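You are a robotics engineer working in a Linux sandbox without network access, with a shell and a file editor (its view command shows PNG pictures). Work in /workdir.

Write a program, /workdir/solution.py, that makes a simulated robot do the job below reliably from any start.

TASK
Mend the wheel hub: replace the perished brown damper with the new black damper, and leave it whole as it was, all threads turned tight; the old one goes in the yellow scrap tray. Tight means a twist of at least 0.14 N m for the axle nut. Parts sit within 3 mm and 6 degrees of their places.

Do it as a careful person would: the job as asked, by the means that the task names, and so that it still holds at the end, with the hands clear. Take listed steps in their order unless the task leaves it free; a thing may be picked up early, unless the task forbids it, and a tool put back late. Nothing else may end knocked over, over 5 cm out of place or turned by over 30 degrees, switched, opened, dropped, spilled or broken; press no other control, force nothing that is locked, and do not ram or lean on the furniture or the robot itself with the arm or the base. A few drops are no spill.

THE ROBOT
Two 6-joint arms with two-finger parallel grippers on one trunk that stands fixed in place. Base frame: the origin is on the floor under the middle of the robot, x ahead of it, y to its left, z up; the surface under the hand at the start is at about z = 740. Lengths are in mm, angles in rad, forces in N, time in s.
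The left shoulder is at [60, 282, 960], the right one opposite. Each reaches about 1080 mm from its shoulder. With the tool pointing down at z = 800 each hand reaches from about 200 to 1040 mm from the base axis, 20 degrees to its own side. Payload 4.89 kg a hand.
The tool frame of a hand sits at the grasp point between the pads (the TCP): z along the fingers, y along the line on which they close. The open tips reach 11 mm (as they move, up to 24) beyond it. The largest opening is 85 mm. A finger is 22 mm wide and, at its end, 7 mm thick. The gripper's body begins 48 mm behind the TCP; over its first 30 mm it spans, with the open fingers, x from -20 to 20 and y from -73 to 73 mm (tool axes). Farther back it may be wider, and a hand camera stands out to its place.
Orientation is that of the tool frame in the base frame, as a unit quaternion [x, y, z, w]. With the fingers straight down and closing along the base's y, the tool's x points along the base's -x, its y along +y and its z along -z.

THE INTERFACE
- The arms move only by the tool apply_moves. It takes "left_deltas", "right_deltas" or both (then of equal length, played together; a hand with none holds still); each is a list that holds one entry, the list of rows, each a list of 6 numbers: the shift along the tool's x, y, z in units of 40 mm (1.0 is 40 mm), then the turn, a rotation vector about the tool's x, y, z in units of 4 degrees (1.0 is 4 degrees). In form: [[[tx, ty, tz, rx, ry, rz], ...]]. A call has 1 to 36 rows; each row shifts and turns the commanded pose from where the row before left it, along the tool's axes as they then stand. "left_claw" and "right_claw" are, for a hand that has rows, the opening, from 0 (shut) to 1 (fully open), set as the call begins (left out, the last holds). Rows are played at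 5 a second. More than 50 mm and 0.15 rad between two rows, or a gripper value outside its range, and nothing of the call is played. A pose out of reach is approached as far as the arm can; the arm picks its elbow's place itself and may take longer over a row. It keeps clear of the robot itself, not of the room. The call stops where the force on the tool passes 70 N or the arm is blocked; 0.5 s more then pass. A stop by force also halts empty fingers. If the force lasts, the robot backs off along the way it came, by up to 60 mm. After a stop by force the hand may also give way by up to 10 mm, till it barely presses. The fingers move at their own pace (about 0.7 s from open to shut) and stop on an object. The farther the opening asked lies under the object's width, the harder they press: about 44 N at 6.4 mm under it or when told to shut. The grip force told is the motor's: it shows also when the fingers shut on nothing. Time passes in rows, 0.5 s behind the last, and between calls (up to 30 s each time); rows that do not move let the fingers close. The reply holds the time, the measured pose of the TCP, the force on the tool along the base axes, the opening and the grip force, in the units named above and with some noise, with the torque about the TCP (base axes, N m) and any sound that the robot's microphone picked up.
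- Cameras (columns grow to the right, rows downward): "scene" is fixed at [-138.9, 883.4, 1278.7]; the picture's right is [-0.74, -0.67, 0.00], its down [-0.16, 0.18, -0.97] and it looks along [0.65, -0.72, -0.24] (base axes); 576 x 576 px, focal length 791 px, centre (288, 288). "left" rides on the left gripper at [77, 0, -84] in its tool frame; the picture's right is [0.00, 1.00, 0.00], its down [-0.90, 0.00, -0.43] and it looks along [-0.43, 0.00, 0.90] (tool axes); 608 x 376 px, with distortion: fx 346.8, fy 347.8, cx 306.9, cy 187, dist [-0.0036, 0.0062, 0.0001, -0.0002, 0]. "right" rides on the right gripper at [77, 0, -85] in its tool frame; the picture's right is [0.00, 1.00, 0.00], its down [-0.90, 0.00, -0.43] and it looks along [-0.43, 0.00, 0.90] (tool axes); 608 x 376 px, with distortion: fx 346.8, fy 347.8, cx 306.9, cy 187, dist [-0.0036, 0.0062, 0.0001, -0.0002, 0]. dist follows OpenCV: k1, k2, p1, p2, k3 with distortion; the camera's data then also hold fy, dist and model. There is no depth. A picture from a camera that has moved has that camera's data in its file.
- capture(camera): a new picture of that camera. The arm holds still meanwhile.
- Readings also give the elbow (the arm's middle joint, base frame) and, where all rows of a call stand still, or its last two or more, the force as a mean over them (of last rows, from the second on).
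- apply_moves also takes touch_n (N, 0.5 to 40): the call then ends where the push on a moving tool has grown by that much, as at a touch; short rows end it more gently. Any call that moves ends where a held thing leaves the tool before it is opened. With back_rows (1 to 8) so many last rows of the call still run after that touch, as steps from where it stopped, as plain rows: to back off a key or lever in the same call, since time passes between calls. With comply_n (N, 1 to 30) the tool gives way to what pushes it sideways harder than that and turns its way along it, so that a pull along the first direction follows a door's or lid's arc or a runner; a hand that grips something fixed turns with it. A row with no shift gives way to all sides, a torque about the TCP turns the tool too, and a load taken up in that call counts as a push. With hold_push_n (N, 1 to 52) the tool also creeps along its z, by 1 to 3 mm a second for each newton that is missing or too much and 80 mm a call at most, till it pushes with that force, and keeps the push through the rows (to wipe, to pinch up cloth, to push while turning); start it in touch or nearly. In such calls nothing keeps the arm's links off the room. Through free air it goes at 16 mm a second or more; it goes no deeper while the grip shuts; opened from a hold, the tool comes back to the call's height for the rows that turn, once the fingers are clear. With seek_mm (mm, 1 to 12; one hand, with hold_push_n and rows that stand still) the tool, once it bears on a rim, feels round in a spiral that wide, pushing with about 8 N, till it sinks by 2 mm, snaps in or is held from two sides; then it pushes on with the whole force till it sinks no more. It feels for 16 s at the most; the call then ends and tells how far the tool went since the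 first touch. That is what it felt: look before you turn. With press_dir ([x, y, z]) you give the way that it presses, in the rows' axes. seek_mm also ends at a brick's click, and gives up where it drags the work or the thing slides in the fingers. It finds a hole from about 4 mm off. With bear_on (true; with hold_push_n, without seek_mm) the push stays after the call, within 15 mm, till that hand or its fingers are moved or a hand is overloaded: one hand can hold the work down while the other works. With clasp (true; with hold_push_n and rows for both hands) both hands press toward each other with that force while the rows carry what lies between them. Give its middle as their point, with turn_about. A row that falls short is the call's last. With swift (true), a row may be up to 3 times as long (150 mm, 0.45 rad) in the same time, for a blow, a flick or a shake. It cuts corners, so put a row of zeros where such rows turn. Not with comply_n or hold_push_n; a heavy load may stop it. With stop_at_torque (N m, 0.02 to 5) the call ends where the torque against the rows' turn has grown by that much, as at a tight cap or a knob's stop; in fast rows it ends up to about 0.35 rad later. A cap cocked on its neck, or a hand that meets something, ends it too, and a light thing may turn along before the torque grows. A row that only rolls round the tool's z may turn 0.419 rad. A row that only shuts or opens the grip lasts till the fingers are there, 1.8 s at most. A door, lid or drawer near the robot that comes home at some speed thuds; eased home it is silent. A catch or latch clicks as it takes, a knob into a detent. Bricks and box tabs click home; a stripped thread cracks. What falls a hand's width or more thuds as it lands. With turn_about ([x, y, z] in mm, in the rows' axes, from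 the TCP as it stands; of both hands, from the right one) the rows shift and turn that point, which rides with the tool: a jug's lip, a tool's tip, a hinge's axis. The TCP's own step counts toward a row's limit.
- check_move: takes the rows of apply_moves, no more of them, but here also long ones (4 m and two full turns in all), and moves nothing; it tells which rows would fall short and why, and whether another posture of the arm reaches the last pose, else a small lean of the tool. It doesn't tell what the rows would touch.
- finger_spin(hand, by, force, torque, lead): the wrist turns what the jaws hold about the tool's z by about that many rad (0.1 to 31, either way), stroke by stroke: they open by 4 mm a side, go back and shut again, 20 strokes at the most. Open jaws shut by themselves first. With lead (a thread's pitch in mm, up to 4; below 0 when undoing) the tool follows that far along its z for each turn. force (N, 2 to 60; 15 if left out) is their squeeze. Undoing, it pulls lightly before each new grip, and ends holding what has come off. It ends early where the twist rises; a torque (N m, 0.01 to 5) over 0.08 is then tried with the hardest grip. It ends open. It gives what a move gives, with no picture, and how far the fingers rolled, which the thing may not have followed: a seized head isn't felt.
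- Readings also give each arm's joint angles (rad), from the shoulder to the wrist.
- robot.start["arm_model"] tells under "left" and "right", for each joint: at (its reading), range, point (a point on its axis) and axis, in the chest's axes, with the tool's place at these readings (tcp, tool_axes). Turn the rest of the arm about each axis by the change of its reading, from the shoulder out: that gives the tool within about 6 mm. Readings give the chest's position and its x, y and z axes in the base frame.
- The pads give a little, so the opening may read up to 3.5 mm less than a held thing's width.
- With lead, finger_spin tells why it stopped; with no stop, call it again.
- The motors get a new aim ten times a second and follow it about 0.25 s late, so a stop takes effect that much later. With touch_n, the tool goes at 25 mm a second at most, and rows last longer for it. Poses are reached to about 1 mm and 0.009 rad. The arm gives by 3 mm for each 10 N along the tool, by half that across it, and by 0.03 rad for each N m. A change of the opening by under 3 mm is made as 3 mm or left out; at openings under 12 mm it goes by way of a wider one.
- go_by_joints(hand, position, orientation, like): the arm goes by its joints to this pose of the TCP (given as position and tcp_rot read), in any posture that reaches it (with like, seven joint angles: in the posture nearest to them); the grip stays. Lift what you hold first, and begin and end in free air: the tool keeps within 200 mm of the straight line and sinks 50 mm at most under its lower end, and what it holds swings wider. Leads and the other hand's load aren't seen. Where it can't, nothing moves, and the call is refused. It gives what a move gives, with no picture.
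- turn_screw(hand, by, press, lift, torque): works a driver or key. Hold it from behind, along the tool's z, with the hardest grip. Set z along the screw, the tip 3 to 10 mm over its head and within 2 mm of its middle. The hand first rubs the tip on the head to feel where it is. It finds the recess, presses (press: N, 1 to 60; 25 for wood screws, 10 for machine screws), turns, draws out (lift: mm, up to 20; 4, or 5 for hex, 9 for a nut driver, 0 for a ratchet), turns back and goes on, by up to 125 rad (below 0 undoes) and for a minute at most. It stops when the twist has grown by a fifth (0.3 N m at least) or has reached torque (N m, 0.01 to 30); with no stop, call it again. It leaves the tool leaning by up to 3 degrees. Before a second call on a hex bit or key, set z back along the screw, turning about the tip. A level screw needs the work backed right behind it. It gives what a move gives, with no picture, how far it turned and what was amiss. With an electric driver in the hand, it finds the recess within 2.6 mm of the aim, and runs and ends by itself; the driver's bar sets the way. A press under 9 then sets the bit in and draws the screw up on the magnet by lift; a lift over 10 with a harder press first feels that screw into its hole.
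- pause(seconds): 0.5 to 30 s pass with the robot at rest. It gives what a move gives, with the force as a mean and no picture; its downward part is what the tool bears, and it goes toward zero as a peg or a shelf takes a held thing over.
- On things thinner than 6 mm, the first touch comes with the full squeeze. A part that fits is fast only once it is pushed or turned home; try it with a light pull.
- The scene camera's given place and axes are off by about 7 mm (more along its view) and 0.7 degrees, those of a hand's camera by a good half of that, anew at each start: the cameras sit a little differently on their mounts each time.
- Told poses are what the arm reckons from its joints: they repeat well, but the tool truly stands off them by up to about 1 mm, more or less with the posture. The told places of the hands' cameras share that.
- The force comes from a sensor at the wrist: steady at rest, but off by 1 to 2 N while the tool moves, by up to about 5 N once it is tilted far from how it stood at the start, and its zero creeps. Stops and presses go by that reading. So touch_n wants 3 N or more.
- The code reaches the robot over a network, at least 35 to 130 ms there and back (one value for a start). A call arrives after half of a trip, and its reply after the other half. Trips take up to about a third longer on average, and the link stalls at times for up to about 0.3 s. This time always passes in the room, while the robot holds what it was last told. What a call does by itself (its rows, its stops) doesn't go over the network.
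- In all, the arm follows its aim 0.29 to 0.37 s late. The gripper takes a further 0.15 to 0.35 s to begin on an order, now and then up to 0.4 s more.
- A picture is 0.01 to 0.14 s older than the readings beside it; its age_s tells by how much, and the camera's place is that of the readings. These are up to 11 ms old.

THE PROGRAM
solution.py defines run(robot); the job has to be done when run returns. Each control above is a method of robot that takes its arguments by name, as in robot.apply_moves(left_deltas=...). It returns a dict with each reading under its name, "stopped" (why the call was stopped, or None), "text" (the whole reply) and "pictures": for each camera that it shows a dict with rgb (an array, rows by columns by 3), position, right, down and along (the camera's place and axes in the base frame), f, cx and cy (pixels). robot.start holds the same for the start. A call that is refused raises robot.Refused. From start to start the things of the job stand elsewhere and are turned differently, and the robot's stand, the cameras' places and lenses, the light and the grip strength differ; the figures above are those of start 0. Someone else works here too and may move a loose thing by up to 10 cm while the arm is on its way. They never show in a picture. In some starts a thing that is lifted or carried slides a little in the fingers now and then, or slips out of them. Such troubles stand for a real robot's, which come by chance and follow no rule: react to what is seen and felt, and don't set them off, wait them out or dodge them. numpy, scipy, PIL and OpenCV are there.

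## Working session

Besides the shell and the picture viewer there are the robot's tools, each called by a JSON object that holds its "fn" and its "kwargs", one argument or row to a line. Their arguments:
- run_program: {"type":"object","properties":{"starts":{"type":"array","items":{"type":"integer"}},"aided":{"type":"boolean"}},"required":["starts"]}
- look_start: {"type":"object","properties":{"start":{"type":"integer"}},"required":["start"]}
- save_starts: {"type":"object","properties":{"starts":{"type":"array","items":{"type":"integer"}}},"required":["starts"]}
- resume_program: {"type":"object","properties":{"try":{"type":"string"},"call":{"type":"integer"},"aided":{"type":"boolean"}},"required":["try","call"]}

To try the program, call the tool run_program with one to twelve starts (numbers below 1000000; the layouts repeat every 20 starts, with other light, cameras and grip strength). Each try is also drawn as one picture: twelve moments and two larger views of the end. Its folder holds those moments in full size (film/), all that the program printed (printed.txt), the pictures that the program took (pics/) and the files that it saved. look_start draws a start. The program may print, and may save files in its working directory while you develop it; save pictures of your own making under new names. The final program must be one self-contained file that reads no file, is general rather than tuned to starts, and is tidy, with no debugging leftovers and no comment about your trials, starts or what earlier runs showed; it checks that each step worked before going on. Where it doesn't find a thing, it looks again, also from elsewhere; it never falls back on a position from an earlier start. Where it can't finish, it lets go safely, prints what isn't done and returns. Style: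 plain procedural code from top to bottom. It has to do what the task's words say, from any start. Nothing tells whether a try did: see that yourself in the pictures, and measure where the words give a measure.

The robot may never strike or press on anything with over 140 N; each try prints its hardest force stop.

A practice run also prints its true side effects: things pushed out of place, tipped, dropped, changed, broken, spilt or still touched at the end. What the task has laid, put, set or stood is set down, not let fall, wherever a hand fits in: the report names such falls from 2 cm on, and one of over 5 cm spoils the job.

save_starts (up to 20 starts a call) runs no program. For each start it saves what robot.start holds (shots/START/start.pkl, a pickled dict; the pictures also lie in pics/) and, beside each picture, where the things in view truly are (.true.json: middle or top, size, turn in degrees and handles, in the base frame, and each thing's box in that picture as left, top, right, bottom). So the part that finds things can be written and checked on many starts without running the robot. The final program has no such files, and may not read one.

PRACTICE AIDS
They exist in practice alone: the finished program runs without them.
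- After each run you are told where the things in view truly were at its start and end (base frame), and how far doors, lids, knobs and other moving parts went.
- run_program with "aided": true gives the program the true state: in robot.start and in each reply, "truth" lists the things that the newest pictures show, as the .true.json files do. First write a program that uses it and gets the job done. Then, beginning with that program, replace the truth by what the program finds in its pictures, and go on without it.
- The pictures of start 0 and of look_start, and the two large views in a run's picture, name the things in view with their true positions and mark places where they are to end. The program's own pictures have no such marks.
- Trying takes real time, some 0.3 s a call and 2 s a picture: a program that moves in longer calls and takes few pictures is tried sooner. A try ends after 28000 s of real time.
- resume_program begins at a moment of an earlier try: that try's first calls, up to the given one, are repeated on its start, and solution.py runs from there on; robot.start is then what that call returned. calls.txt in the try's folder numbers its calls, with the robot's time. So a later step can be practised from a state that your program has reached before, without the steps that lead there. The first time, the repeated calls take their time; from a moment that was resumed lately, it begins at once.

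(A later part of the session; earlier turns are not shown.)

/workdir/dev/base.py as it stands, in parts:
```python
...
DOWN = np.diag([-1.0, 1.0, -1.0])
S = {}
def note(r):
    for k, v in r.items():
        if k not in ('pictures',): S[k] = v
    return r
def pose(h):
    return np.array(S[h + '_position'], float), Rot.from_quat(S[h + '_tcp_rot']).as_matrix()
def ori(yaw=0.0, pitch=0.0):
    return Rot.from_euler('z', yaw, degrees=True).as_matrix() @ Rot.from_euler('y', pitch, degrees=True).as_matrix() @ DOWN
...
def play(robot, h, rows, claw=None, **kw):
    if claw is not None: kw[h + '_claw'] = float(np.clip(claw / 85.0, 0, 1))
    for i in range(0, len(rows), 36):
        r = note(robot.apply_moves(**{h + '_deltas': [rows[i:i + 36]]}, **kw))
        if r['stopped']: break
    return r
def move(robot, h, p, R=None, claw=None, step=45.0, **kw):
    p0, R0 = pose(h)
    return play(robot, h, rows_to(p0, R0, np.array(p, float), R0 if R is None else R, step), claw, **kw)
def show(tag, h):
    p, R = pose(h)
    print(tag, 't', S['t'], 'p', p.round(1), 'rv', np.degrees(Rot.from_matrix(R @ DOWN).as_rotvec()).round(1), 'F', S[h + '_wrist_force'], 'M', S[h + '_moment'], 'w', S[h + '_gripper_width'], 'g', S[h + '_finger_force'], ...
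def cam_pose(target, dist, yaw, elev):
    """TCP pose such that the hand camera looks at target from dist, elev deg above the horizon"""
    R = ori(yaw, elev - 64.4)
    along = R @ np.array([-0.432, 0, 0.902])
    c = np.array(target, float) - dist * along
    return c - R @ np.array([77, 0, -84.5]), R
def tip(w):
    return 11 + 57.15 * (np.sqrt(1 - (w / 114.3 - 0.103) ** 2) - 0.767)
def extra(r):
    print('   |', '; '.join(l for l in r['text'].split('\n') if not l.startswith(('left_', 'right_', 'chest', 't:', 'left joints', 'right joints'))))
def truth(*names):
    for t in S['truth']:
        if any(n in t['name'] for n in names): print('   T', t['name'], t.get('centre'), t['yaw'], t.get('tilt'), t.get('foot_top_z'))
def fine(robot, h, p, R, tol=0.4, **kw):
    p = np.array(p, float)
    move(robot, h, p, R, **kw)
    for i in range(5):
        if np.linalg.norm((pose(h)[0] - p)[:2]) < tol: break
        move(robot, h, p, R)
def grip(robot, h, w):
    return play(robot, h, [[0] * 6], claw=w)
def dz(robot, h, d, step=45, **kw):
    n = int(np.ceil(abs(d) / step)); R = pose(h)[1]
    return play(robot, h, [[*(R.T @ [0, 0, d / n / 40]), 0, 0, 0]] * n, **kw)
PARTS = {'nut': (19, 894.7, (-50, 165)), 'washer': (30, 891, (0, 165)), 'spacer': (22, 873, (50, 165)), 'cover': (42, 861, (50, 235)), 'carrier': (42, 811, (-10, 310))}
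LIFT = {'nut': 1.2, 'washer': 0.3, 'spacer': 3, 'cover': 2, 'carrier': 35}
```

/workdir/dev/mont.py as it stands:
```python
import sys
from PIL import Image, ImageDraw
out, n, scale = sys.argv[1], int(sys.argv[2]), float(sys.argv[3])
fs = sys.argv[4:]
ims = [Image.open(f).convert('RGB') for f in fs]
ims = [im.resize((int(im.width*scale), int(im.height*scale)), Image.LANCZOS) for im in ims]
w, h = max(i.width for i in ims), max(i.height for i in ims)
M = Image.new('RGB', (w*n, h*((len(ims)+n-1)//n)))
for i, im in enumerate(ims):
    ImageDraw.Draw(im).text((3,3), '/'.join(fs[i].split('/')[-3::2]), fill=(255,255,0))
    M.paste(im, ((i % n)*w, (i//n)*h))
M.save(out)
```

{"fn": "resume_program", "kwargs": {
  "try": "005_start0",
  "call": 105,
  "aided": true
}}

```text
start 0: the program ran to its end; ended at 417 s after 63 calls; force stops 0; side effects: none; picture: runs/008_start0/film.png
truly, at the start (base frame, mm): black damper middle [596.0, -42.0, 753.0], turned 70.0 degrees; black damper middle [737.0, 93.0, 815.0], turned 90.0 degrees; black damper middle [699.0, 55.0, 815.0], turned -180.0 degrees; sprocket carrier middle [737.0, 55.0, 836.0], turned -90.0 degrees; dust cover middle [737.0, 55.0, 867.0], turned -90.0 degrees; axle spacer middle [737.0, 55.0, 882.0], turned -90.0 degrees; thick washer middle [737.0, 55.0, 893.0], turned -90.0 degrees; axle nut middle [737.0, 55.0, 900.0], turned -90.0 degrees; hub scrap top [698.0, -185.0, 744.0], turned -19.0 degrees; ribbed board middle [597.0, 255.0, 748.0], turned -90.0 degrees; yellow scrap tray middle [698.0, -185.0, 757.0], turned -19.0 degrees
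truly, at the end (base frame, mm): black damper middle [596.0, -42.0, 753.0], turned 70.0 degrees; black damper middle [775.0, 55.0, 815.0], turned 0.0 degrees; black damper middle [737.0, 93.0, 815.0], turned 90.0 degrees; black damper middle [699.0, 55.0, 815.0], turned 180.0 degrees; sprocket carrier middle [718.0, 374.0, 765.0], turned -90.0 degrees; dust cover middle [788.0, 289.0, 746.0], turned -90.0 degrees; axle spacer middle [787.0, 219.0, 749.0], turned -91.0 degrees; thick washer middle [737.0, 219.0, 742.0], turned -90.0 degrees; axle nut middle [687.0, 219.0, 745.0], turned -90.0 degrees; perished brown damper middle [699.0, -179.0, 757.0], turned -109.0 degrees; hub scrap top [698.0, -185.0, 744.0], turned -19.0 degrees; leaflet middle [954.0, 77.0, 873.0], turned -93.0 degrees; yellow scrap tray middle [698.0, -185.0, 757.0], turned -19.0 degrees; ribbed board middle [597.0, 255.0, 748.0], turned -90.0 degrees
 w 49.3 g 40.2 stop 
   T perished brown damper [736.0, 18.0, 940.0] -90.0 0 [927.0, 953.0]
touch t 369.9 p [ 697.6 -185.4  782.8] rv [-0.1 -0.1 70.8] F [0.1, 0.4, 1.8] M [-0.02, 0.04, 0.02] w 49.3 g 40.2 stop stopped in row 6 (left hand): the force on the tool changed by as much
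   T perished brown damper [699.0, -179.0, 757.0] -109.0 0 [744.0, 770.0]
   T perished brown damper [699.0, -179.0, 757.0] -109.0 0 [744.0, 770.0]
grip t 383.9 p [ 658.4 -119.1  897.9] rv [  0.3   1.4 143. ] F [0.0, 0.2, 0.3] M [-0.01, 0.02, 0.01] w 45.0 g 0.0 stop 
   T black damper [596.0, -42.0, 753.0] 70.0 0 [740.0, 766.0]
   T black damper [737.0, 93.0, 815.0] 90.0 0 [802.0, 828.0]
   T black damper [699.0, 55.0, 815.0] 180.0 0 [802.0, 828.0]
lift t 385.2 p [ 658.4 -119.1  927.3] rv [  0.3   1.4 143. ] F [-0.2, 1.1, -0.1] M [-0.11, -0.01, -0.01] w 45.0 g 0.0 stop 
   T black damper [596.0, -42.0, 753.0] 70.0 0 [740.0, 766.0]
   T black damper [737.0, 93.0, 815.0] 90.0 0 [802.0, 828.0]
   T black damper [699.0, 55.0, 815.0] 180.0 0 [802.0, 828.0]
over t 393.3 p [736.7  11.1 860. ] rv [ 0.4  0.1 90.2] F [0.0, 1.2, 0.6] M [-0.14, 0.02, 0.0] w 45.0 g 0.0 stop 
   T black damper [596.0, -42.0, 753.0] 70.0 0 [740.0, 766.0]
   T black damper [775.0, 55.0, 815.0] 0.0 0 [802.0, 828.0]
   T black damper [737.0, 93.0, 815.0] 90.0 0 [802.0, 828.0]
   T black damper [699.0, 55.0, 815.0] 180.0 0 [802.0, 828.0]
touch t 396.5 p [736.5  11.5 839.9] rv [ 0.4  0.1 90.2] F [0.5, 1.1, 1.5] M [-0.16, 0.11, 0.01] w 45.0 g 0.0 stop stopped in row 12 (left hand): the force on the tool changed by as muc
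   T black damper [596.0, -42.0, 753.0] 70.0 0 [740.0, 766.0]
   T black damper [775.0, 55.0, 815.0] 0.0 0 [802.0, 828.0]
   T black damper [737.0, 93.0, 815.0] 90.0 0 [802.0, 828.0]
   T black damper [699.0, 55.0, 815.0] 180.0 0 [802.0, 828.0]
seek t 414.0 p [738.4  16.6 839.7] rv [ 0.   0.  87.2] F [-0.7, -1.7, 8.2] M [-0.19, 0.1, -0.02] w 45.3 g 1.4 stop 
   | the left tool went since the first touch: [1.5, 5.3, 0.0]
   T black damper [596.0, -42.0, 753.0] 70.0 0 [740.0, 766.0]
   T black damper [775.0, 55.0, 815.0] 0.0 0 [802.0, 828.0]
   T black damper [737.0, 93.0, 815.0] 90.0 0 [802.0, 828.0]
   T black damper [699.0, 55.0, 815.0] 180.0 0 [802.0, 828.0]
   T black damper [596.0, -42.0, 753.0] 70.0 0 [740.0, 766.0]
   T black damper [775.0, 55.0, 815.0] 0.0 0 [802.0, 828.0]
   T black damper [737.0, 93.0, 815.0] 90.0 0 [802.0, 828.0]
   T black damper [699.0, 55.0, 815.0] 180.0 0 [802.0, 828.0]
```

```bash
cd /workdir; tail -1 runs/008*/calls.txt; head -24 runs/008*/printed.txt; python3 dev/mont.py /tmp/m.png 4 0.8 $(ls runs/008*/pics/*.png | tail -n 15)
```

```text
168 417.3 s capture
lift t 328.5 p [737.   54.9 982.3] rv [-0.1 -0.1  0.3] F [0.0, 0.8, -6.6] M [-0.09, 0.03, 0.0] w 41.9 g 44.0 stop 
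touch t 349.3 p [737.3  10.7 836.1] rv [-0.1 -0.5 90.2] F [0.1, 1.2, 1.3] M [-0.15, 0.04, 0.01] w 64.8 g 0.3 stop stopped in row 9 (left hand): the force on the tool changed by as much
grip t 351.7 p [737.2  10.8 840.2] rv [-0.1 -0.5 90.2] F [0.3, 1.2, -0.2] M [-0.13, 0.06, 0.0] w 52.4 g 0.1 stop 
   T perished brown damper [737.0, 17.0, 815.0] -90.0 0 [802.0, 828.0]
grip t 353.3 p [737.2  10.7 840.5] rv [-0.1 -0.5 90.2] F [0.4, 1.4, 0.3] M [-0.15, 0.09, 0.0] w 50.8 g 7.8 stop 
   T perished brown damper [737.0, 17.0, 815.0] -90.0 0 [802.0, 828.0]
grip t 354.4 p [737.2  10.7 840.5] rv [-0.1 -0.5 90.2] F [0.3, 1.5, 0.4] M [-0.17, 0.06, 0.0] w 49.6 g 24.3 stop 
   T perished brown damper [737.0, 17.0, 815.0] -90.0 0 [802.0, 828.0]
grip t 356.0 p [737.2  10.7 840.6] rv [-0.1 -0.5 90.2] F [0.2, 1.5, 2.5] M [-0.15, 0.1, 0.0] w 49.3 g 41.2 stop 
   T perished brown damper [737.0, 17.0, 815.0] -90.0 0 [802.0, 828.0]
lift t 357.3 p [737.   10.8 843.7] rv [-0.1 -0.5 90.2] F [0.5, 0.9, 0.2] M [-0.11, 0.1, -0.01] w 49.3 g 40.6 stop 
   T perished brown damper [737.0, 17.0, 818.0] -90.0 0 [805.0, 831.0]
lift t 358.4 p [737.1  10.9 847.6] rv [-0.1 -0.5 90.2] F [0.7, 1.1, -0.3] M [-0.14, 0.09, -0.01] w 49.3 g 40.0 stop 
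   T perished brown damper [737.0, 17.0, 822.0] -90.0 0 [809.0, 835.0]
lift t 359.6 p [737.3  10.6 851.9] rv [-0.1 -0.5 90.2] F [0.2, 0.9, -0.3] M [-0.1, 0.04, 0.0] w 49.3 g 40.7 stop 
   T perished brown damper [737.0, 17.0, 826.0] -90.0 0 [813.0, 839.0]
lift t 360.7 p [737.3  10.8 855.7] rv [-0.1 -0.5 90.2] F [0.3, 1.1, -0.5] M [-0.15, 0.05, 0.0] w 49.3 g 41.1 stop 
   T perished brown damper [737.0, 17.0, 830.0] -90.0 0 [817.0, 843.0]
lift t 362.7 p [736.6  11.4 966.1] rv [-0.1 -0.4 90.2] F [0.5, 1.0, -0.1] M [-0.11, 0.08, 0.0] w 49.3 g 40.2 stop 
   T perished brown damper [736.0, 18.0, 940.0] -90.0 0 [927.0, 953.0]
touch t 369.9 p [ 697.6 -185.4  782.8] rv [-0.1 -0.1 70.8] F [0.1, 0.4, 1.8] M [-0.02, 0.04, 0.02] w 49.3 g 40.2 stop stopped in row 6 (left hand): the force on the tool changed by as much
   T perished brown damper [699.0, -179.0, 757.0] -109.0 0 [744.0, 770.0]
   T perished brown damper [699.0, -179.0, 757.0] -109.0 0 [744.0, 770.0]
grip t 383.9 p [ 658.4 -119.1  897.9] rv [  0.3   1.4 143. ] F [0.0, 0.2, 0.3] M [-0.01, 0.02, 0.01] w 45.0 g 0.0 stop 
```

View /tmp/m.png

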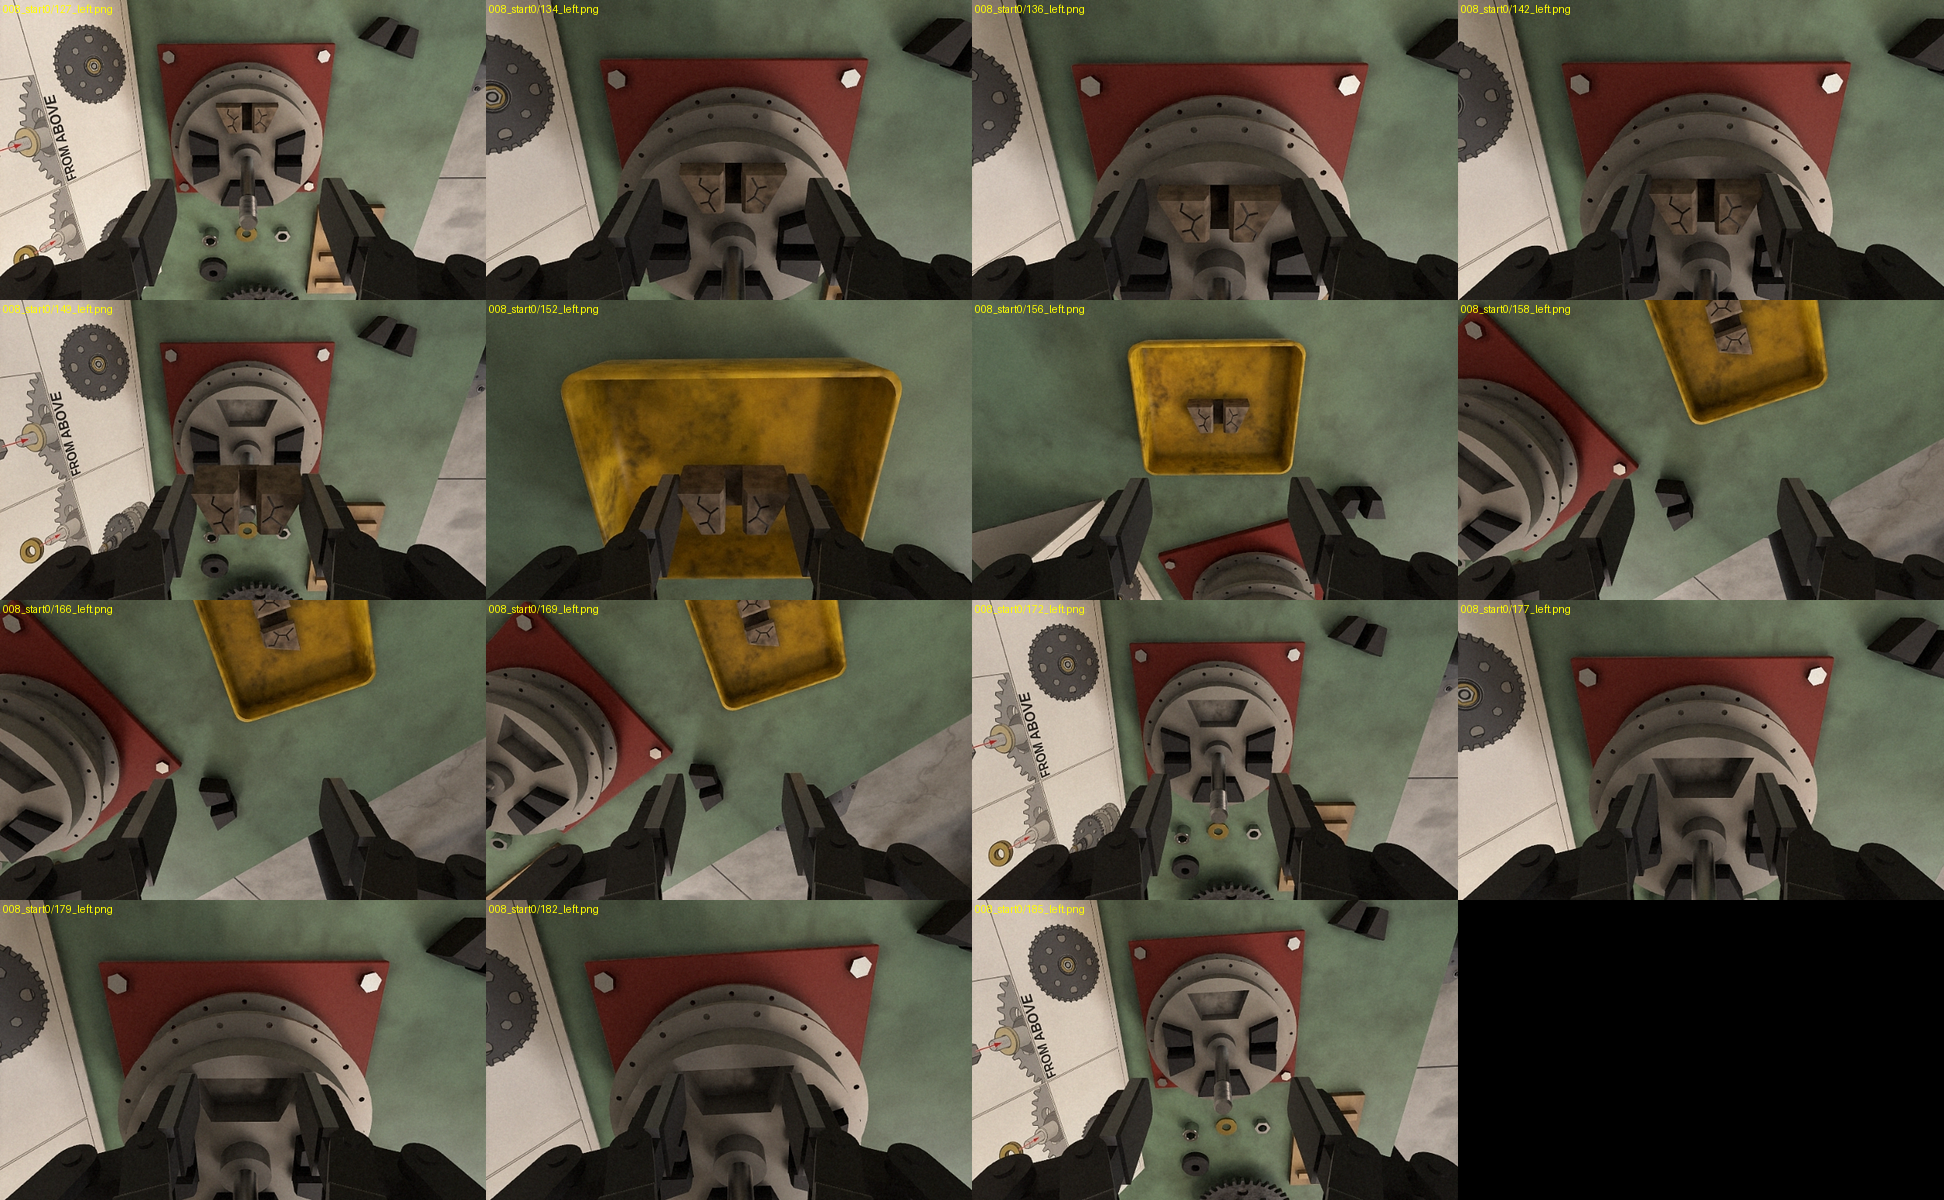

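```bash
cd /workdir
cat >> dev/base.py <<'EOF'
def split(R):
    A = R @ DOWN
    q = Rot.from_matrix(A).as_quat()
    yaw = np.degrees(2 * np.arctan2(q[2], q[3]))
    return yaw, Rot.from_matrix(Rot.from_euler('z', -yaw, degrees=True).as_matrix() @ A).as_rotvec()
def j1(p):
    d = np.array([p[0] - 60, 420 - p[1]])
    return np.degrees(np.arctan2(d[1], d[0]) - np.arcsin(134 / np.linalg.norm(d)))
def wrap(a): return (a + 180) % 360 - 180
def rows_to(p0, R0, p1, R1, step=45.0, turn=8.0):
    y0, t0 = split(R0); y1, t1 = split(R1)
    y0 = wrap(y0 + j1(p0)) - j1(p0); y1 = wrap(y1 + j1(p1)) - j1(p1)
    n = int(max(1, np.ceil(np.linalg.norm(p1 - p0) / step), np.ceil((abs(y1 - y0) + np.degrees(np.linalg.norm(t1 - t0))) / turn)))
    rows = []; R = R0
    for i in range(1, n + 1):
        Rn = Rot.from_euler('z', y0 + (y1 - y0) * i / n, degrees=True).as_matrix() @ Rot.from_rotvec(t0 + (t1 - t0) * i / n).as_matrix() @ DOWN
        rows.append([float(x) for x in np.r_[R.T @ (p1 - p0) / n / 40, np.degrees(Rot.from_matrix(R.T @ Rn).as_rotvec()) / 4]])
        R = Rn
    return rows
EOF
cat dev/base.py > solution.py; cat >> solution.py <<'EOF'
def run(robot):
    note(robot.start)
    h='left'; hub=np.array([737,55.]); R=ori(0)
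    def cap(): note(robot.capture(camera=h))
    def new(): print('   T', [(t['centre'],t['yaw'],t['tilt']) for t in S['truth'] if t['name']=='black damper'][0])
    name='carrier'; w,z,spot=PARTS[name]; zg=z+LIFT[name]+tip(w); spot=(-20,320)
    for i in range(3):
        r=dz(robot,h,114,8); show('lift',h)
        if not r['stopped']: break
        grip(robot,h,54)
        fine(robot,h,[*hub,zg],R); grip(robot,h,0); show('grip',h)
    else: return
    move(robot,h,[*(hub+spot),pose(h)[0][2]],R)
    move(robot,h,[*(hub+spot),748+LIFT[name]+tip(w)],R)
    r=dz(robot,h,-24,2,touch_n=9)
    grip(robot,h,w+12)
    move(robot,h,[*(hub+spot),960],R)
    R=ori(90); G=hub+[0,-46]
    move(robot,h,[*G,960],R,claw=62)
    move(robot,h,[*G,840.5],R)
    grip(robot,h,0); show('grip',h)
    dz(robot,h,120,20); show('lift',h)
    move(robot,h,[698,-185,960],ori(71))
    move(robot,h,[698,-185,790],ori(71))
    r=dz(robot,h,-30,3,touch_n=4); show('touch',h)
    grip(robot,h,62); dz(robot,h,180)
    move(robot,h,[560,50,960],ori(90))
    p,Rc=cam_pose([560,50,1030],300,90,0)
    move(robot,'right',[600,-300,1100],Rc); move(robot,'right',p,Rc); show('side','right'); show('side',h); robot.capture(camera='right')
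    grip(robot,h,30); robot.capture(camera='right'); grip(robot,h,85); robot.capture(camera='right')
    move(robot,h,[560,50,960],ori(0)); show('side',h); robot.capture(camera='right')
    move(robot,'right',[600,-300,1100],Rc); move(robot,'right',[500,-450,1100],ori(0))
    a=np.radians(70); G=np.array([596,-42])+8*np.array([np.cos(a),np.sin(a)])
    R=ori(70-180)
    move(robot,h,[*G,900],R,claw=62); cap()
    fine(robot,h,[*G,840.5-62],R); cap()
    grip(robot,h,0); show('grip',h); new()
    dz(robot,h,30,10); cap();  show('lift',h); new()
    dz(robot,h,160); R=ori(90); G=hub+[0,-46]
    move(robot,h,[*G,965],R)
    fine(robot,h,[*G,862],R); cap(); show('over',h); new()
    r=dz(robot,h,-30,2,touch_n=8); show('touch',h); new(); cap()
    if pose(h)[0][2]>843:
        r=play(robot,h,[[0]*6]*3,hold_push_n=15,seek_mm=4); show('seek',h); extra(r); new(); cap()
    grip(robot,h,62); new(); dz(robot,h,130); cap()
    R=ori(0)
    for name in list(PARTS)[::-1]:
        print('==',name)
        w,z,spot=PARTS[name]
        move(robot,h,[*(hub+spot),960],R,claw=w+12); cap()
        c=[t['centre'] for t in S['truth'] if name in t['name']][0]
        move(robot,h,[*c[:2],760+LIFT[name]+tip(w)],R)
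        fine(robot,h,[*c[:2],740.3+LIFT[name]+tip(w)],R); grip(robot,h,0); show('grip',h)
        up=LIFT[name]+tip(w)+0.3
        r=dz(robot,h,185); show('lift',h)
        if r['stopped']: return
        move(robot,h,[*hub,925+up],R)
        fine(robot,h,[*hub,915+up],R); show('over',h); truth(name); cap()
        r=dz(robot,h,z-915-4,3.5,touch_n=10); show('touch',h); truth(name); print('foot',pose(h)[0][2]-up)
        if pose(h)[0][2]-up>z+3 and name!='nut':
            r=play(robot,h,[[0]*6]*3,hold_push_n=12,seek_mm=4); show('seek',h); extra(r); truth(name)
        if name=='nut':
            r=play(robot,h,[[0,0,0,0,0,-2]]*15,hold_push_n=4); show('back',h); truth(name)
            for i in range(3):
                r=play(robot,h,[[0,0,0,0,0,2]]*10,hold_push_n=5); show('turn',h); truth(name); extra(r)
            r=dz(robot,h,4,1,touch_n=5); show('pull',h); truth(name)
            r=dz(robot,h,-0.5,1); show('rest',h)
        cap(); grip(robot,h,w+12); truth(name)
        if name!='nut': move(robot,h,[*hub,960],R)
EOF
```

```text
(no output)
```

{"fn": "resume_program", "kwargs": {
  "try": "005_start0",
  "call": 105,
  "aided": true
}}

```text
start 0: the program ran to its end; ended at 547 s after 146 calls; force stops 0; side effects: none; picture: runs/009_start0/film.png
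truly, at the start (base frame, mm): black damper middle [596.0, -42.0, 753.0], turned 70.0 degrees; black damper middle [737.0, 93.0, 815.0], turned 90.0 degrees; black damper middle [699.0, 55.0, 815.0], turned -180.0 degrees; sprocket carrier middle [737.0, 55.0, 836.0], turned -90.0 degrees; dust cover middle [737.0, 55.0, 867.0], turned -90.0 degrees; axle spacer middle [737.0, 55.0, 882.0], turned -90.0 degrees; thick washer middle [737.0, 55.0, 893.0], turned -90.0 degrees; axle nut middle [737.0, 55.0, 900.0], turned -90.0 degrees; hub scrap top [698.0, -185.0, 744.0], turned -19.0 degrees; ribbed board middle [597.0, 255.0, 748.0], turned -90.0 degrees; yellow scrap tray middle [698.0, -185.0, 757.0], turned -19.0 degrees
truly, at the end (base frame, mm): black damper middle [587.0, 30.0, 753.0], turned 81.0 degrees; black damper middle [737.0, 93.0, 815.0], turned 90.0 degrees; black damper middle [699.0, 55.0, 815.0], turned 180.0 degrees; sprocket carrier middle [738.0, 55.0, 836.0], turned -90.0 degrees; dust cover middle [736.0, 55.0, 867.0], turned -91.0 degrees; axle spacer middle [737.0, 54.0, 882.0], turned -91.0 degrees; thick washer middle [737.0, 54.0, 893.0], turned -90.0 degrees; axle nut middle [737.0, 55.0, 906.0], turned 90.0 degrees; perished brown damper middle [699.0, -178.0, 757.0], turned -109.0 degrees; hub scrap top [698.0, -185.0, 744.0], turned -19.0 degrees; leaflet middle [954.0, 77.0, 873.0], turned -93.0 degrees; yellow scrap tray middle [698.0, -185.0, 757.0], turned -19.0 degrees; ribbed board middle [597.0, 255.0, 748.0], turned -90.0 degrees; green roller middle [622.0, -450.0, 758.0], turned -90.0 degrees; green roller middle [622.0, -520.0, 758.0], turned -90.0 degrees; green roller middle [687.0, -450.0, 758.0], turned -90.0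 degrees
737.2 218.3 764. ] rv [ 0.2  0.2 -0.1] F [0.3, 0.5, 0.9] M [-0.09, 0.05, 0.0] w 30.1 g 43.0 stop 
lift t 501.9 p [737.2 218.9 949. ] rv [ 0.2  0.3 -0.1] F [0.0, 0.4, 0.1] M [-0.04, 0.04, -0.01] w 30.1 g 43.9 stop 
over t 504.4 p [737.2  54.9 938.4] rv [ 0.  -0.1 -0.1] F [0.8, 0.4, 0.7] M [-0.03, 0.13, 0.01] w 30.1 g 43.8 stop 
   T thick washer [737.0, 54.0, 916.0] -90.0 0 [914.0, 918.0]
touch t 506.9 p [737.1  54.8 914.7] rv [ 0.  -0.1 -0.1] F [-0.7, 1.2, 9.1] M [0.0, 0.16, 0.02] w 30.1 g 44.2 stop 
   T thick washer [737.0, 54.0, 893.0] -90.0 0 [891.0, 895.0]
foot 890.5153854784297
   T thick washer [737.0, 54.0, 893.0] -90.0 0 [891.0, 895.0]
== nut
grip t 520.4 p [687.4 218.9 766.2] rv [ 0.2  0.1 -0.2] F [0.7, 0.5, 0.7] M [-0.03, 0.13, 0.02] w 19.2 g 43.4 stop 
lift t 522.2 p [687.  219.3 951.1] rv [ 0.2  0.1 -0.2] F [0.4, 0.4, 0.2] M [-0.03, 0.07, 0.01] w 19.2 g 44.0 stop 
over t 528.3 p [737.2  54.8 941.2] rv [ 0.3 -0.3  0.2] F [0.2, 0.9, 0.3] M [-0.1, 0.02, 0.01] w 18.9 g 44.1 stop 
   T axle nut [737.0, 54.0, 920.0] -90.0 1 [915.0, 925.0]
touch t 530.4 p [737.7  55.7 928.6] rv [ 0.3 -0.3  0.2] F [0.6, 1.1, 1.5] M [-0.1, 0.04, 0.01] w 18.9 g 44.0 stop stopped in row 7 (left hand): the force on the tool changed by as much
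   T axle nut [737.0, 55.0, 907.0] -90.0 0 [902.0, 912.0]
foot 902.8984053872011
back t 534.1 p [737.6  55.4 927.5] rv [  0.   -0.3 120. ] F [0.0, 1.2, 5.5] M [-0.05, 0.11, 0.01] w 19.2 g 44.1 stop 
   T axle nut [737.0, 55.0, 907.0] -31.0 0 [902.0, 912.0]
turn t 536.9 p [737.6  55.7 927.2] rv [ 0.1  0.  40.5] F [-2.3, 3.6, 5.9] M [-0.04, 0.09, 0.03] w 19.2 g 43.8 stop 
   T axle nut [737.0, 55.0, 907.0] -110.0 0 [902.0, 912.0]
   | 
turn t 539.6 p [737.3  55.7 926.8] rv [  0.   -0.1 -39.6] F [-2.0, 3.1, 3.7] M [-0.1, 0.07, 0.03] w 19.2 g 44.1 stop 
   T axle nut [737.0, 55.0, 907.0] 170.0 0 [902.0, 911.0]
   | 
turn t 542.4 p [737.4  55.7 926.4] rv [-1.000e-01 -1.000e-01 -1.195e+02] F [-1.8, 3.0, 4.3] M [-0.03, 0.1, 0.04] w 18.9 g 43.8 stop 
   T axle nut [737.0, 55.0, 906.0] 90.0 0 [901.0, 911.0]
   | 
pull t 544.1 p [737.4  55.7 926.4] rv [-1.0e-01 -0.0e+00 -1.2e+02] F [0.0, 0.6, -0.6] M [-0.01, 0.06, 0.04] w 18.9 g 43.8 stop stopped in row 4 (left hand): the force on the tool changed by as much
   T axle nut [737.0, 55.0, 906.0] 90.0 0 [901.0, 911.0]
rest t 545.1 p [737.3  55.7 926.4] rv [-1.0e-01 -0.0e+00 -1.2e+02] F [0.4, 0.2, 0.6] M [0.0, 0.08, 0.04] w 18.9 g 43.5 stop 
   T axle nut [737.0, 55.0, 906.0] 90.0 0 [901.0, 911.0]
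```

```bash
cd /workdir; tail -1 runs/009*/calls.txt; head -62 runs/009*/printed.txt | cut -c1-170; python3 dev/mont.py /tmp/m.png 2 1.3 $(ls runs/009*/pics/*right.png | tail -n 4)
```

```text
251 546.5 s apply_moves
lift t 328.5 p [737.   54.9 982.3] rv [-0.1 -0.1  0.3] F [0.0, 0.8, -6.6] M [-0.09, 0.03, 0.0] w 41.9 g 44.0 stop 
grip t 344.4 p [736.6   8.8 841.8] rv [ 0.   0.1 89.7] F [-0.3, 0.7, 3.0] M [-0.08, -0.02, 0.0] w 49.3 g 43.8 stop 
lift t 346.4 p [736.8   9.  960.6] rv [ 0.1  0.3 89.7] F [0.4, 1.0, -0.2] M [-0.13, 0.07, -0.02] w 49.3 g 44.1 stop 
touch t 352.9 p [ 696.6 -186.   783.6] rv [ 0.   0.1 70.9] F [0.0, 1.3, 1.6] M [-0.17, -0.02, 0.0] w 49.3 g 43.9 stop stopped in row 4 (left hand): the force on the tool 
side t 364.3 p [ 558.5 -140.3 1063.1] rv [ 49.8 -49.6  79.9] F [1.4, -1.9, -1.3] M [0.24, 0.0, 0.25] w 85.2 g 0.1 stop 
side t 364.3 p [559.8  50.  961. ] rv [ 0.5  0.1 89.7] F [0.3, 1.3, 0.4] M [-0.17, 0.05, 0.01] w 62.3 g 0.0 stop 
side t 370.9 p [560.4  50.4 959.8] rv [-0.2 -0.1  0.2] F [0.2, 1.0, 0.6] M [-0.12, 0.04, 0.0] w 85.2 g 0.0 stop 
grip t 387.1 p [598.7 -34.8 778.8] rv [   0.3   -0.3 -110.1] F [0.3, 1.3, 0.6] M [-0.16, 0.05, 0.01] w 0.0 g 34.1 stop 
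   T ([587.0, 30.0, 753.0], 81.0, 0)
lift t 388.4 p [599.2 -34.2 808.6] rv [ 1.000e-01 -4.000e-01 -1.101e+02] F [0.7, 1.2, 0.1] M [-0.15, 0.11, 0.0] w 0.0 g 34.2 stop 
   T ([587.0, 30.0, 753.0], 81.0, 0)
over t 402.9 p [736.7   8.9 861.9] rv [ 0.  -0.1 90. ] F [0.4, 1.1, 0.4] M [-0.14, 0.08, 0.0] w 0.0 g 34.1 stop 
   T ([587.0, 30.0, 753.0], 81.0, 0)
touch t 406.6 p [736.8   8.5 842. ] rv [ 0.  -0.1 90. ] F [0.6, 0.7, 1.6] M [-0.07, 0.05, 0.01] w 0.0 g 34.1 stop stopped in row 14 (left hand): the force on the tool cha
   T ([587.0, 30.0, 753.0], 81.0, 0)
   T ([587.0, 30.0, 753.0], 81.0, 0)
== carrier
grip t 418.8 p [716.5 374.4 797.5] rv [-0.1 -0.5  0.1] F [0.9, -0.4, 0.8] M [0.14, 0.08, -0.04] w 41.9 g 43.5 stop 
lift t 420.6 p [717.2 373.8 982.5] rv [-0.1 -0.5  0.1] F [0.4, 0.7, -6.5] M [-0.06, 0.06, -0.01] w 41.9 g 43.4 stop 
over t 429.4 p [736.9  55.3 973. ] rv [ 0.  -0.3 -0.2] F [0.3, 1.1, -6.1] M [-0.13, 0.07, 0.0] w 41.9 g 43.7 stop 
   T sprocket carrier [737.0, 55.0, 940.0] -90.0 0 [915.0, 966.0]
touch t 437.0 p [737.1  55.6 868.6] rv [ 0.  -0.3 -0.2] F [0.5, 1.4, -4.1] M [-0.21, 0.06, 0.02] w 41.9 g 43.8 stop stopped in row 31 (left hand): the force on the tool c
   T sprocket carrier [738.0, 55.0, 836.0] -90.0 0 [811.0, 861.0]
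foot 811.0186881995228
   T sprocket carrier [738.0, 55.0, 836.0] -90.0 0 [811.0, 861.0]
== cover
grip t 449.4 p [788.1 288.7 764.9] rv [-0.2 -0.1  0.3] F [0.3, 1.1, 3.3] M [-0.15, 0.12, 0.01] w 41.9 g 43.5 stop 
lift t 451.2 p [788.5 288.8 949.1] rv [-0.1  0.   0.3] F [0.6, 0.8, -0.2] M [-0.1, 0.1, 0.0] w 41.9 g 43.4 stop 
over t 454.1 p [736.9  55.2 939.6] rv [ 0.  -0.1 -0.1] F [0.5, 0.8, 0.8] M [-0.09, 0.07, 0.0] w 41.9 g 43.1 stop 
   T dust cover [737.0, 55.0, 921.0] -91.0 0 [914.0, 927.0]
touch t 458.4 p [736.8  55.6 885.8] rv [-0.2 -0.1 -0.1] F [-1.3, 1.5, 9.2] M [-0.15, 0.09, 0.01] w 41.9 g 43.6 stop 
   T dust cover [736.0, 55.0, 867.0] -91.0 0 [861.0, 873.0]
foot 861.2186881995227
   T dust cover [736.0, 55.0, 867.0] -91.0 0 [861.0, 873.0]
== spacer
grip t 473.7 p [786.9 220.  766.8] rv [-0.1 -0.1  0.3] F [0.2, 0.8, 0.4] M [-0.09, 0.06, 0.02] w 22.0 g 43.5 stop 
lift t 475.4 p [786.6 218.8 951.8] rv [-0.1  0.   0.3] F [0.2, 1.0, -0.4] M [-0.11, 0.03, 0.0] w 22.0 g 43.7 stop 
over t 482.7 p [736.9  55.4 942.6] rv [ 0.  -0.1 -0.2] F [0.4, 0.7, 0.0] M [-0.09, 0.07, 0.0] w 22.0 g 43.9 stop 
   T axle spacer [737.0, 55.0, 925.0] -91.0 0 [916.0, 934.0]
touch t 486.3 p [737.   55.1 899.6] rv [-0.1 -0.2 -0.2] F [-0.8, 1.8, 8.0] M [-0.13, 0.14, 0.0] w 22.0 g 43.9 stop 
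   T axle spacer [737.0, 54.0, 882.0] -91.0 0 [873.0, 891.0]
foot 872.2132795695368
   T axle spacer [737.0, 54.0, 882.0] -91.0 0 [873.0, 891.0]
== washer
grip t 500.2 p [737.2 218.3 764. ] rv [ 0.2  0.2 -0.1] F [0.3, 0.5, 0.9] M [-0.09, 0.05, 0.0] w 30.1 g 43.0 stop 
lift t 501.9 p [737.2 218.9 949. ] rv [ 0.2  0.3 -0.1] F [0.0, 0.4, 0.1] M [-0.04, 0.04, -0.01] w 30.1 g 43.9 stop 
over t 504.4 p [737.2  54.9 938.4] rv [ 0.  -0.1 -0.1] F [0.8, 0.4, 0.7] M [-0.03, 0.13, 0.01] w 30.1 g 43.8 stop 
   T thick washer [737.0, 54.0, 916.0] -90.0 0 [914.0, 918.0]
touch t 506.9 p [737.1  54.8 914.7] rv [ 0.  -0.1 -0.1] F [-0.7, 1.2, 9.1] M [0.0, 0.16, 0.02] w 30.1 g 44.2 stop 
   T thick washer [737.0, 54.0, 893.0] -90.0 0 [891.0, 895.0]
foot 890.5153854784297
   T thick washer [737.0, 54.0, 893.0] -90.0 0 [891.0, 895.0]
== nut
grip t 520.4 p [687.4 218.9 766.2] rv [ 0.2  0.1 -0.2] F [0.7, 0.5, 0.7] M [-0.03, 0.13, 0.02] w 19.2 g 43.4 stop 
lift t 522.2 p [687.  219.3 951.1] rv [ 0.2  0.1 -0.2] F [0.4, 0.4, 0.2] M [-0.03, 0.07, 0.01] w 19.2 g 44.0 stop 
over t 528.3 p [737.2  54.8 941.2] rv [ 0.3 -0.3  0.2] F [0.2, 0.9, 0.3] M [-0.1, 0.02, 0.01] w 18.9 g 44.1 stop 
   T axle nut [737.0, 54.0, 920.0] -90.0 1 [915.0, 925.0]
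touch t 530.4 p [737.7  55.7 928.6] rv [ 0.3 -0.3  0.2] F [0.6, 1.1, 1.5] M [-0.1, 0.04, 0.01] w 18.9 g 44.0 stop stopped in row 7 (left hand): the force on the tool chan
   T axle nut [737.0, 55.0, 907.0] -90.0 0 [902.0, 912.0]
foot 902.8984053872011
back t 534.1 p [737.6  55.4 927.5] rv [  0.   -0.3 120. ] F [0.0, 1.2, 5.5] M [-0.05, 0.11, 0.01] w 19.2 g 44.1 stop 
   T axle nut [737.0, 55.0, 907.0] -31.0 0 [902.0, 912.0]
```

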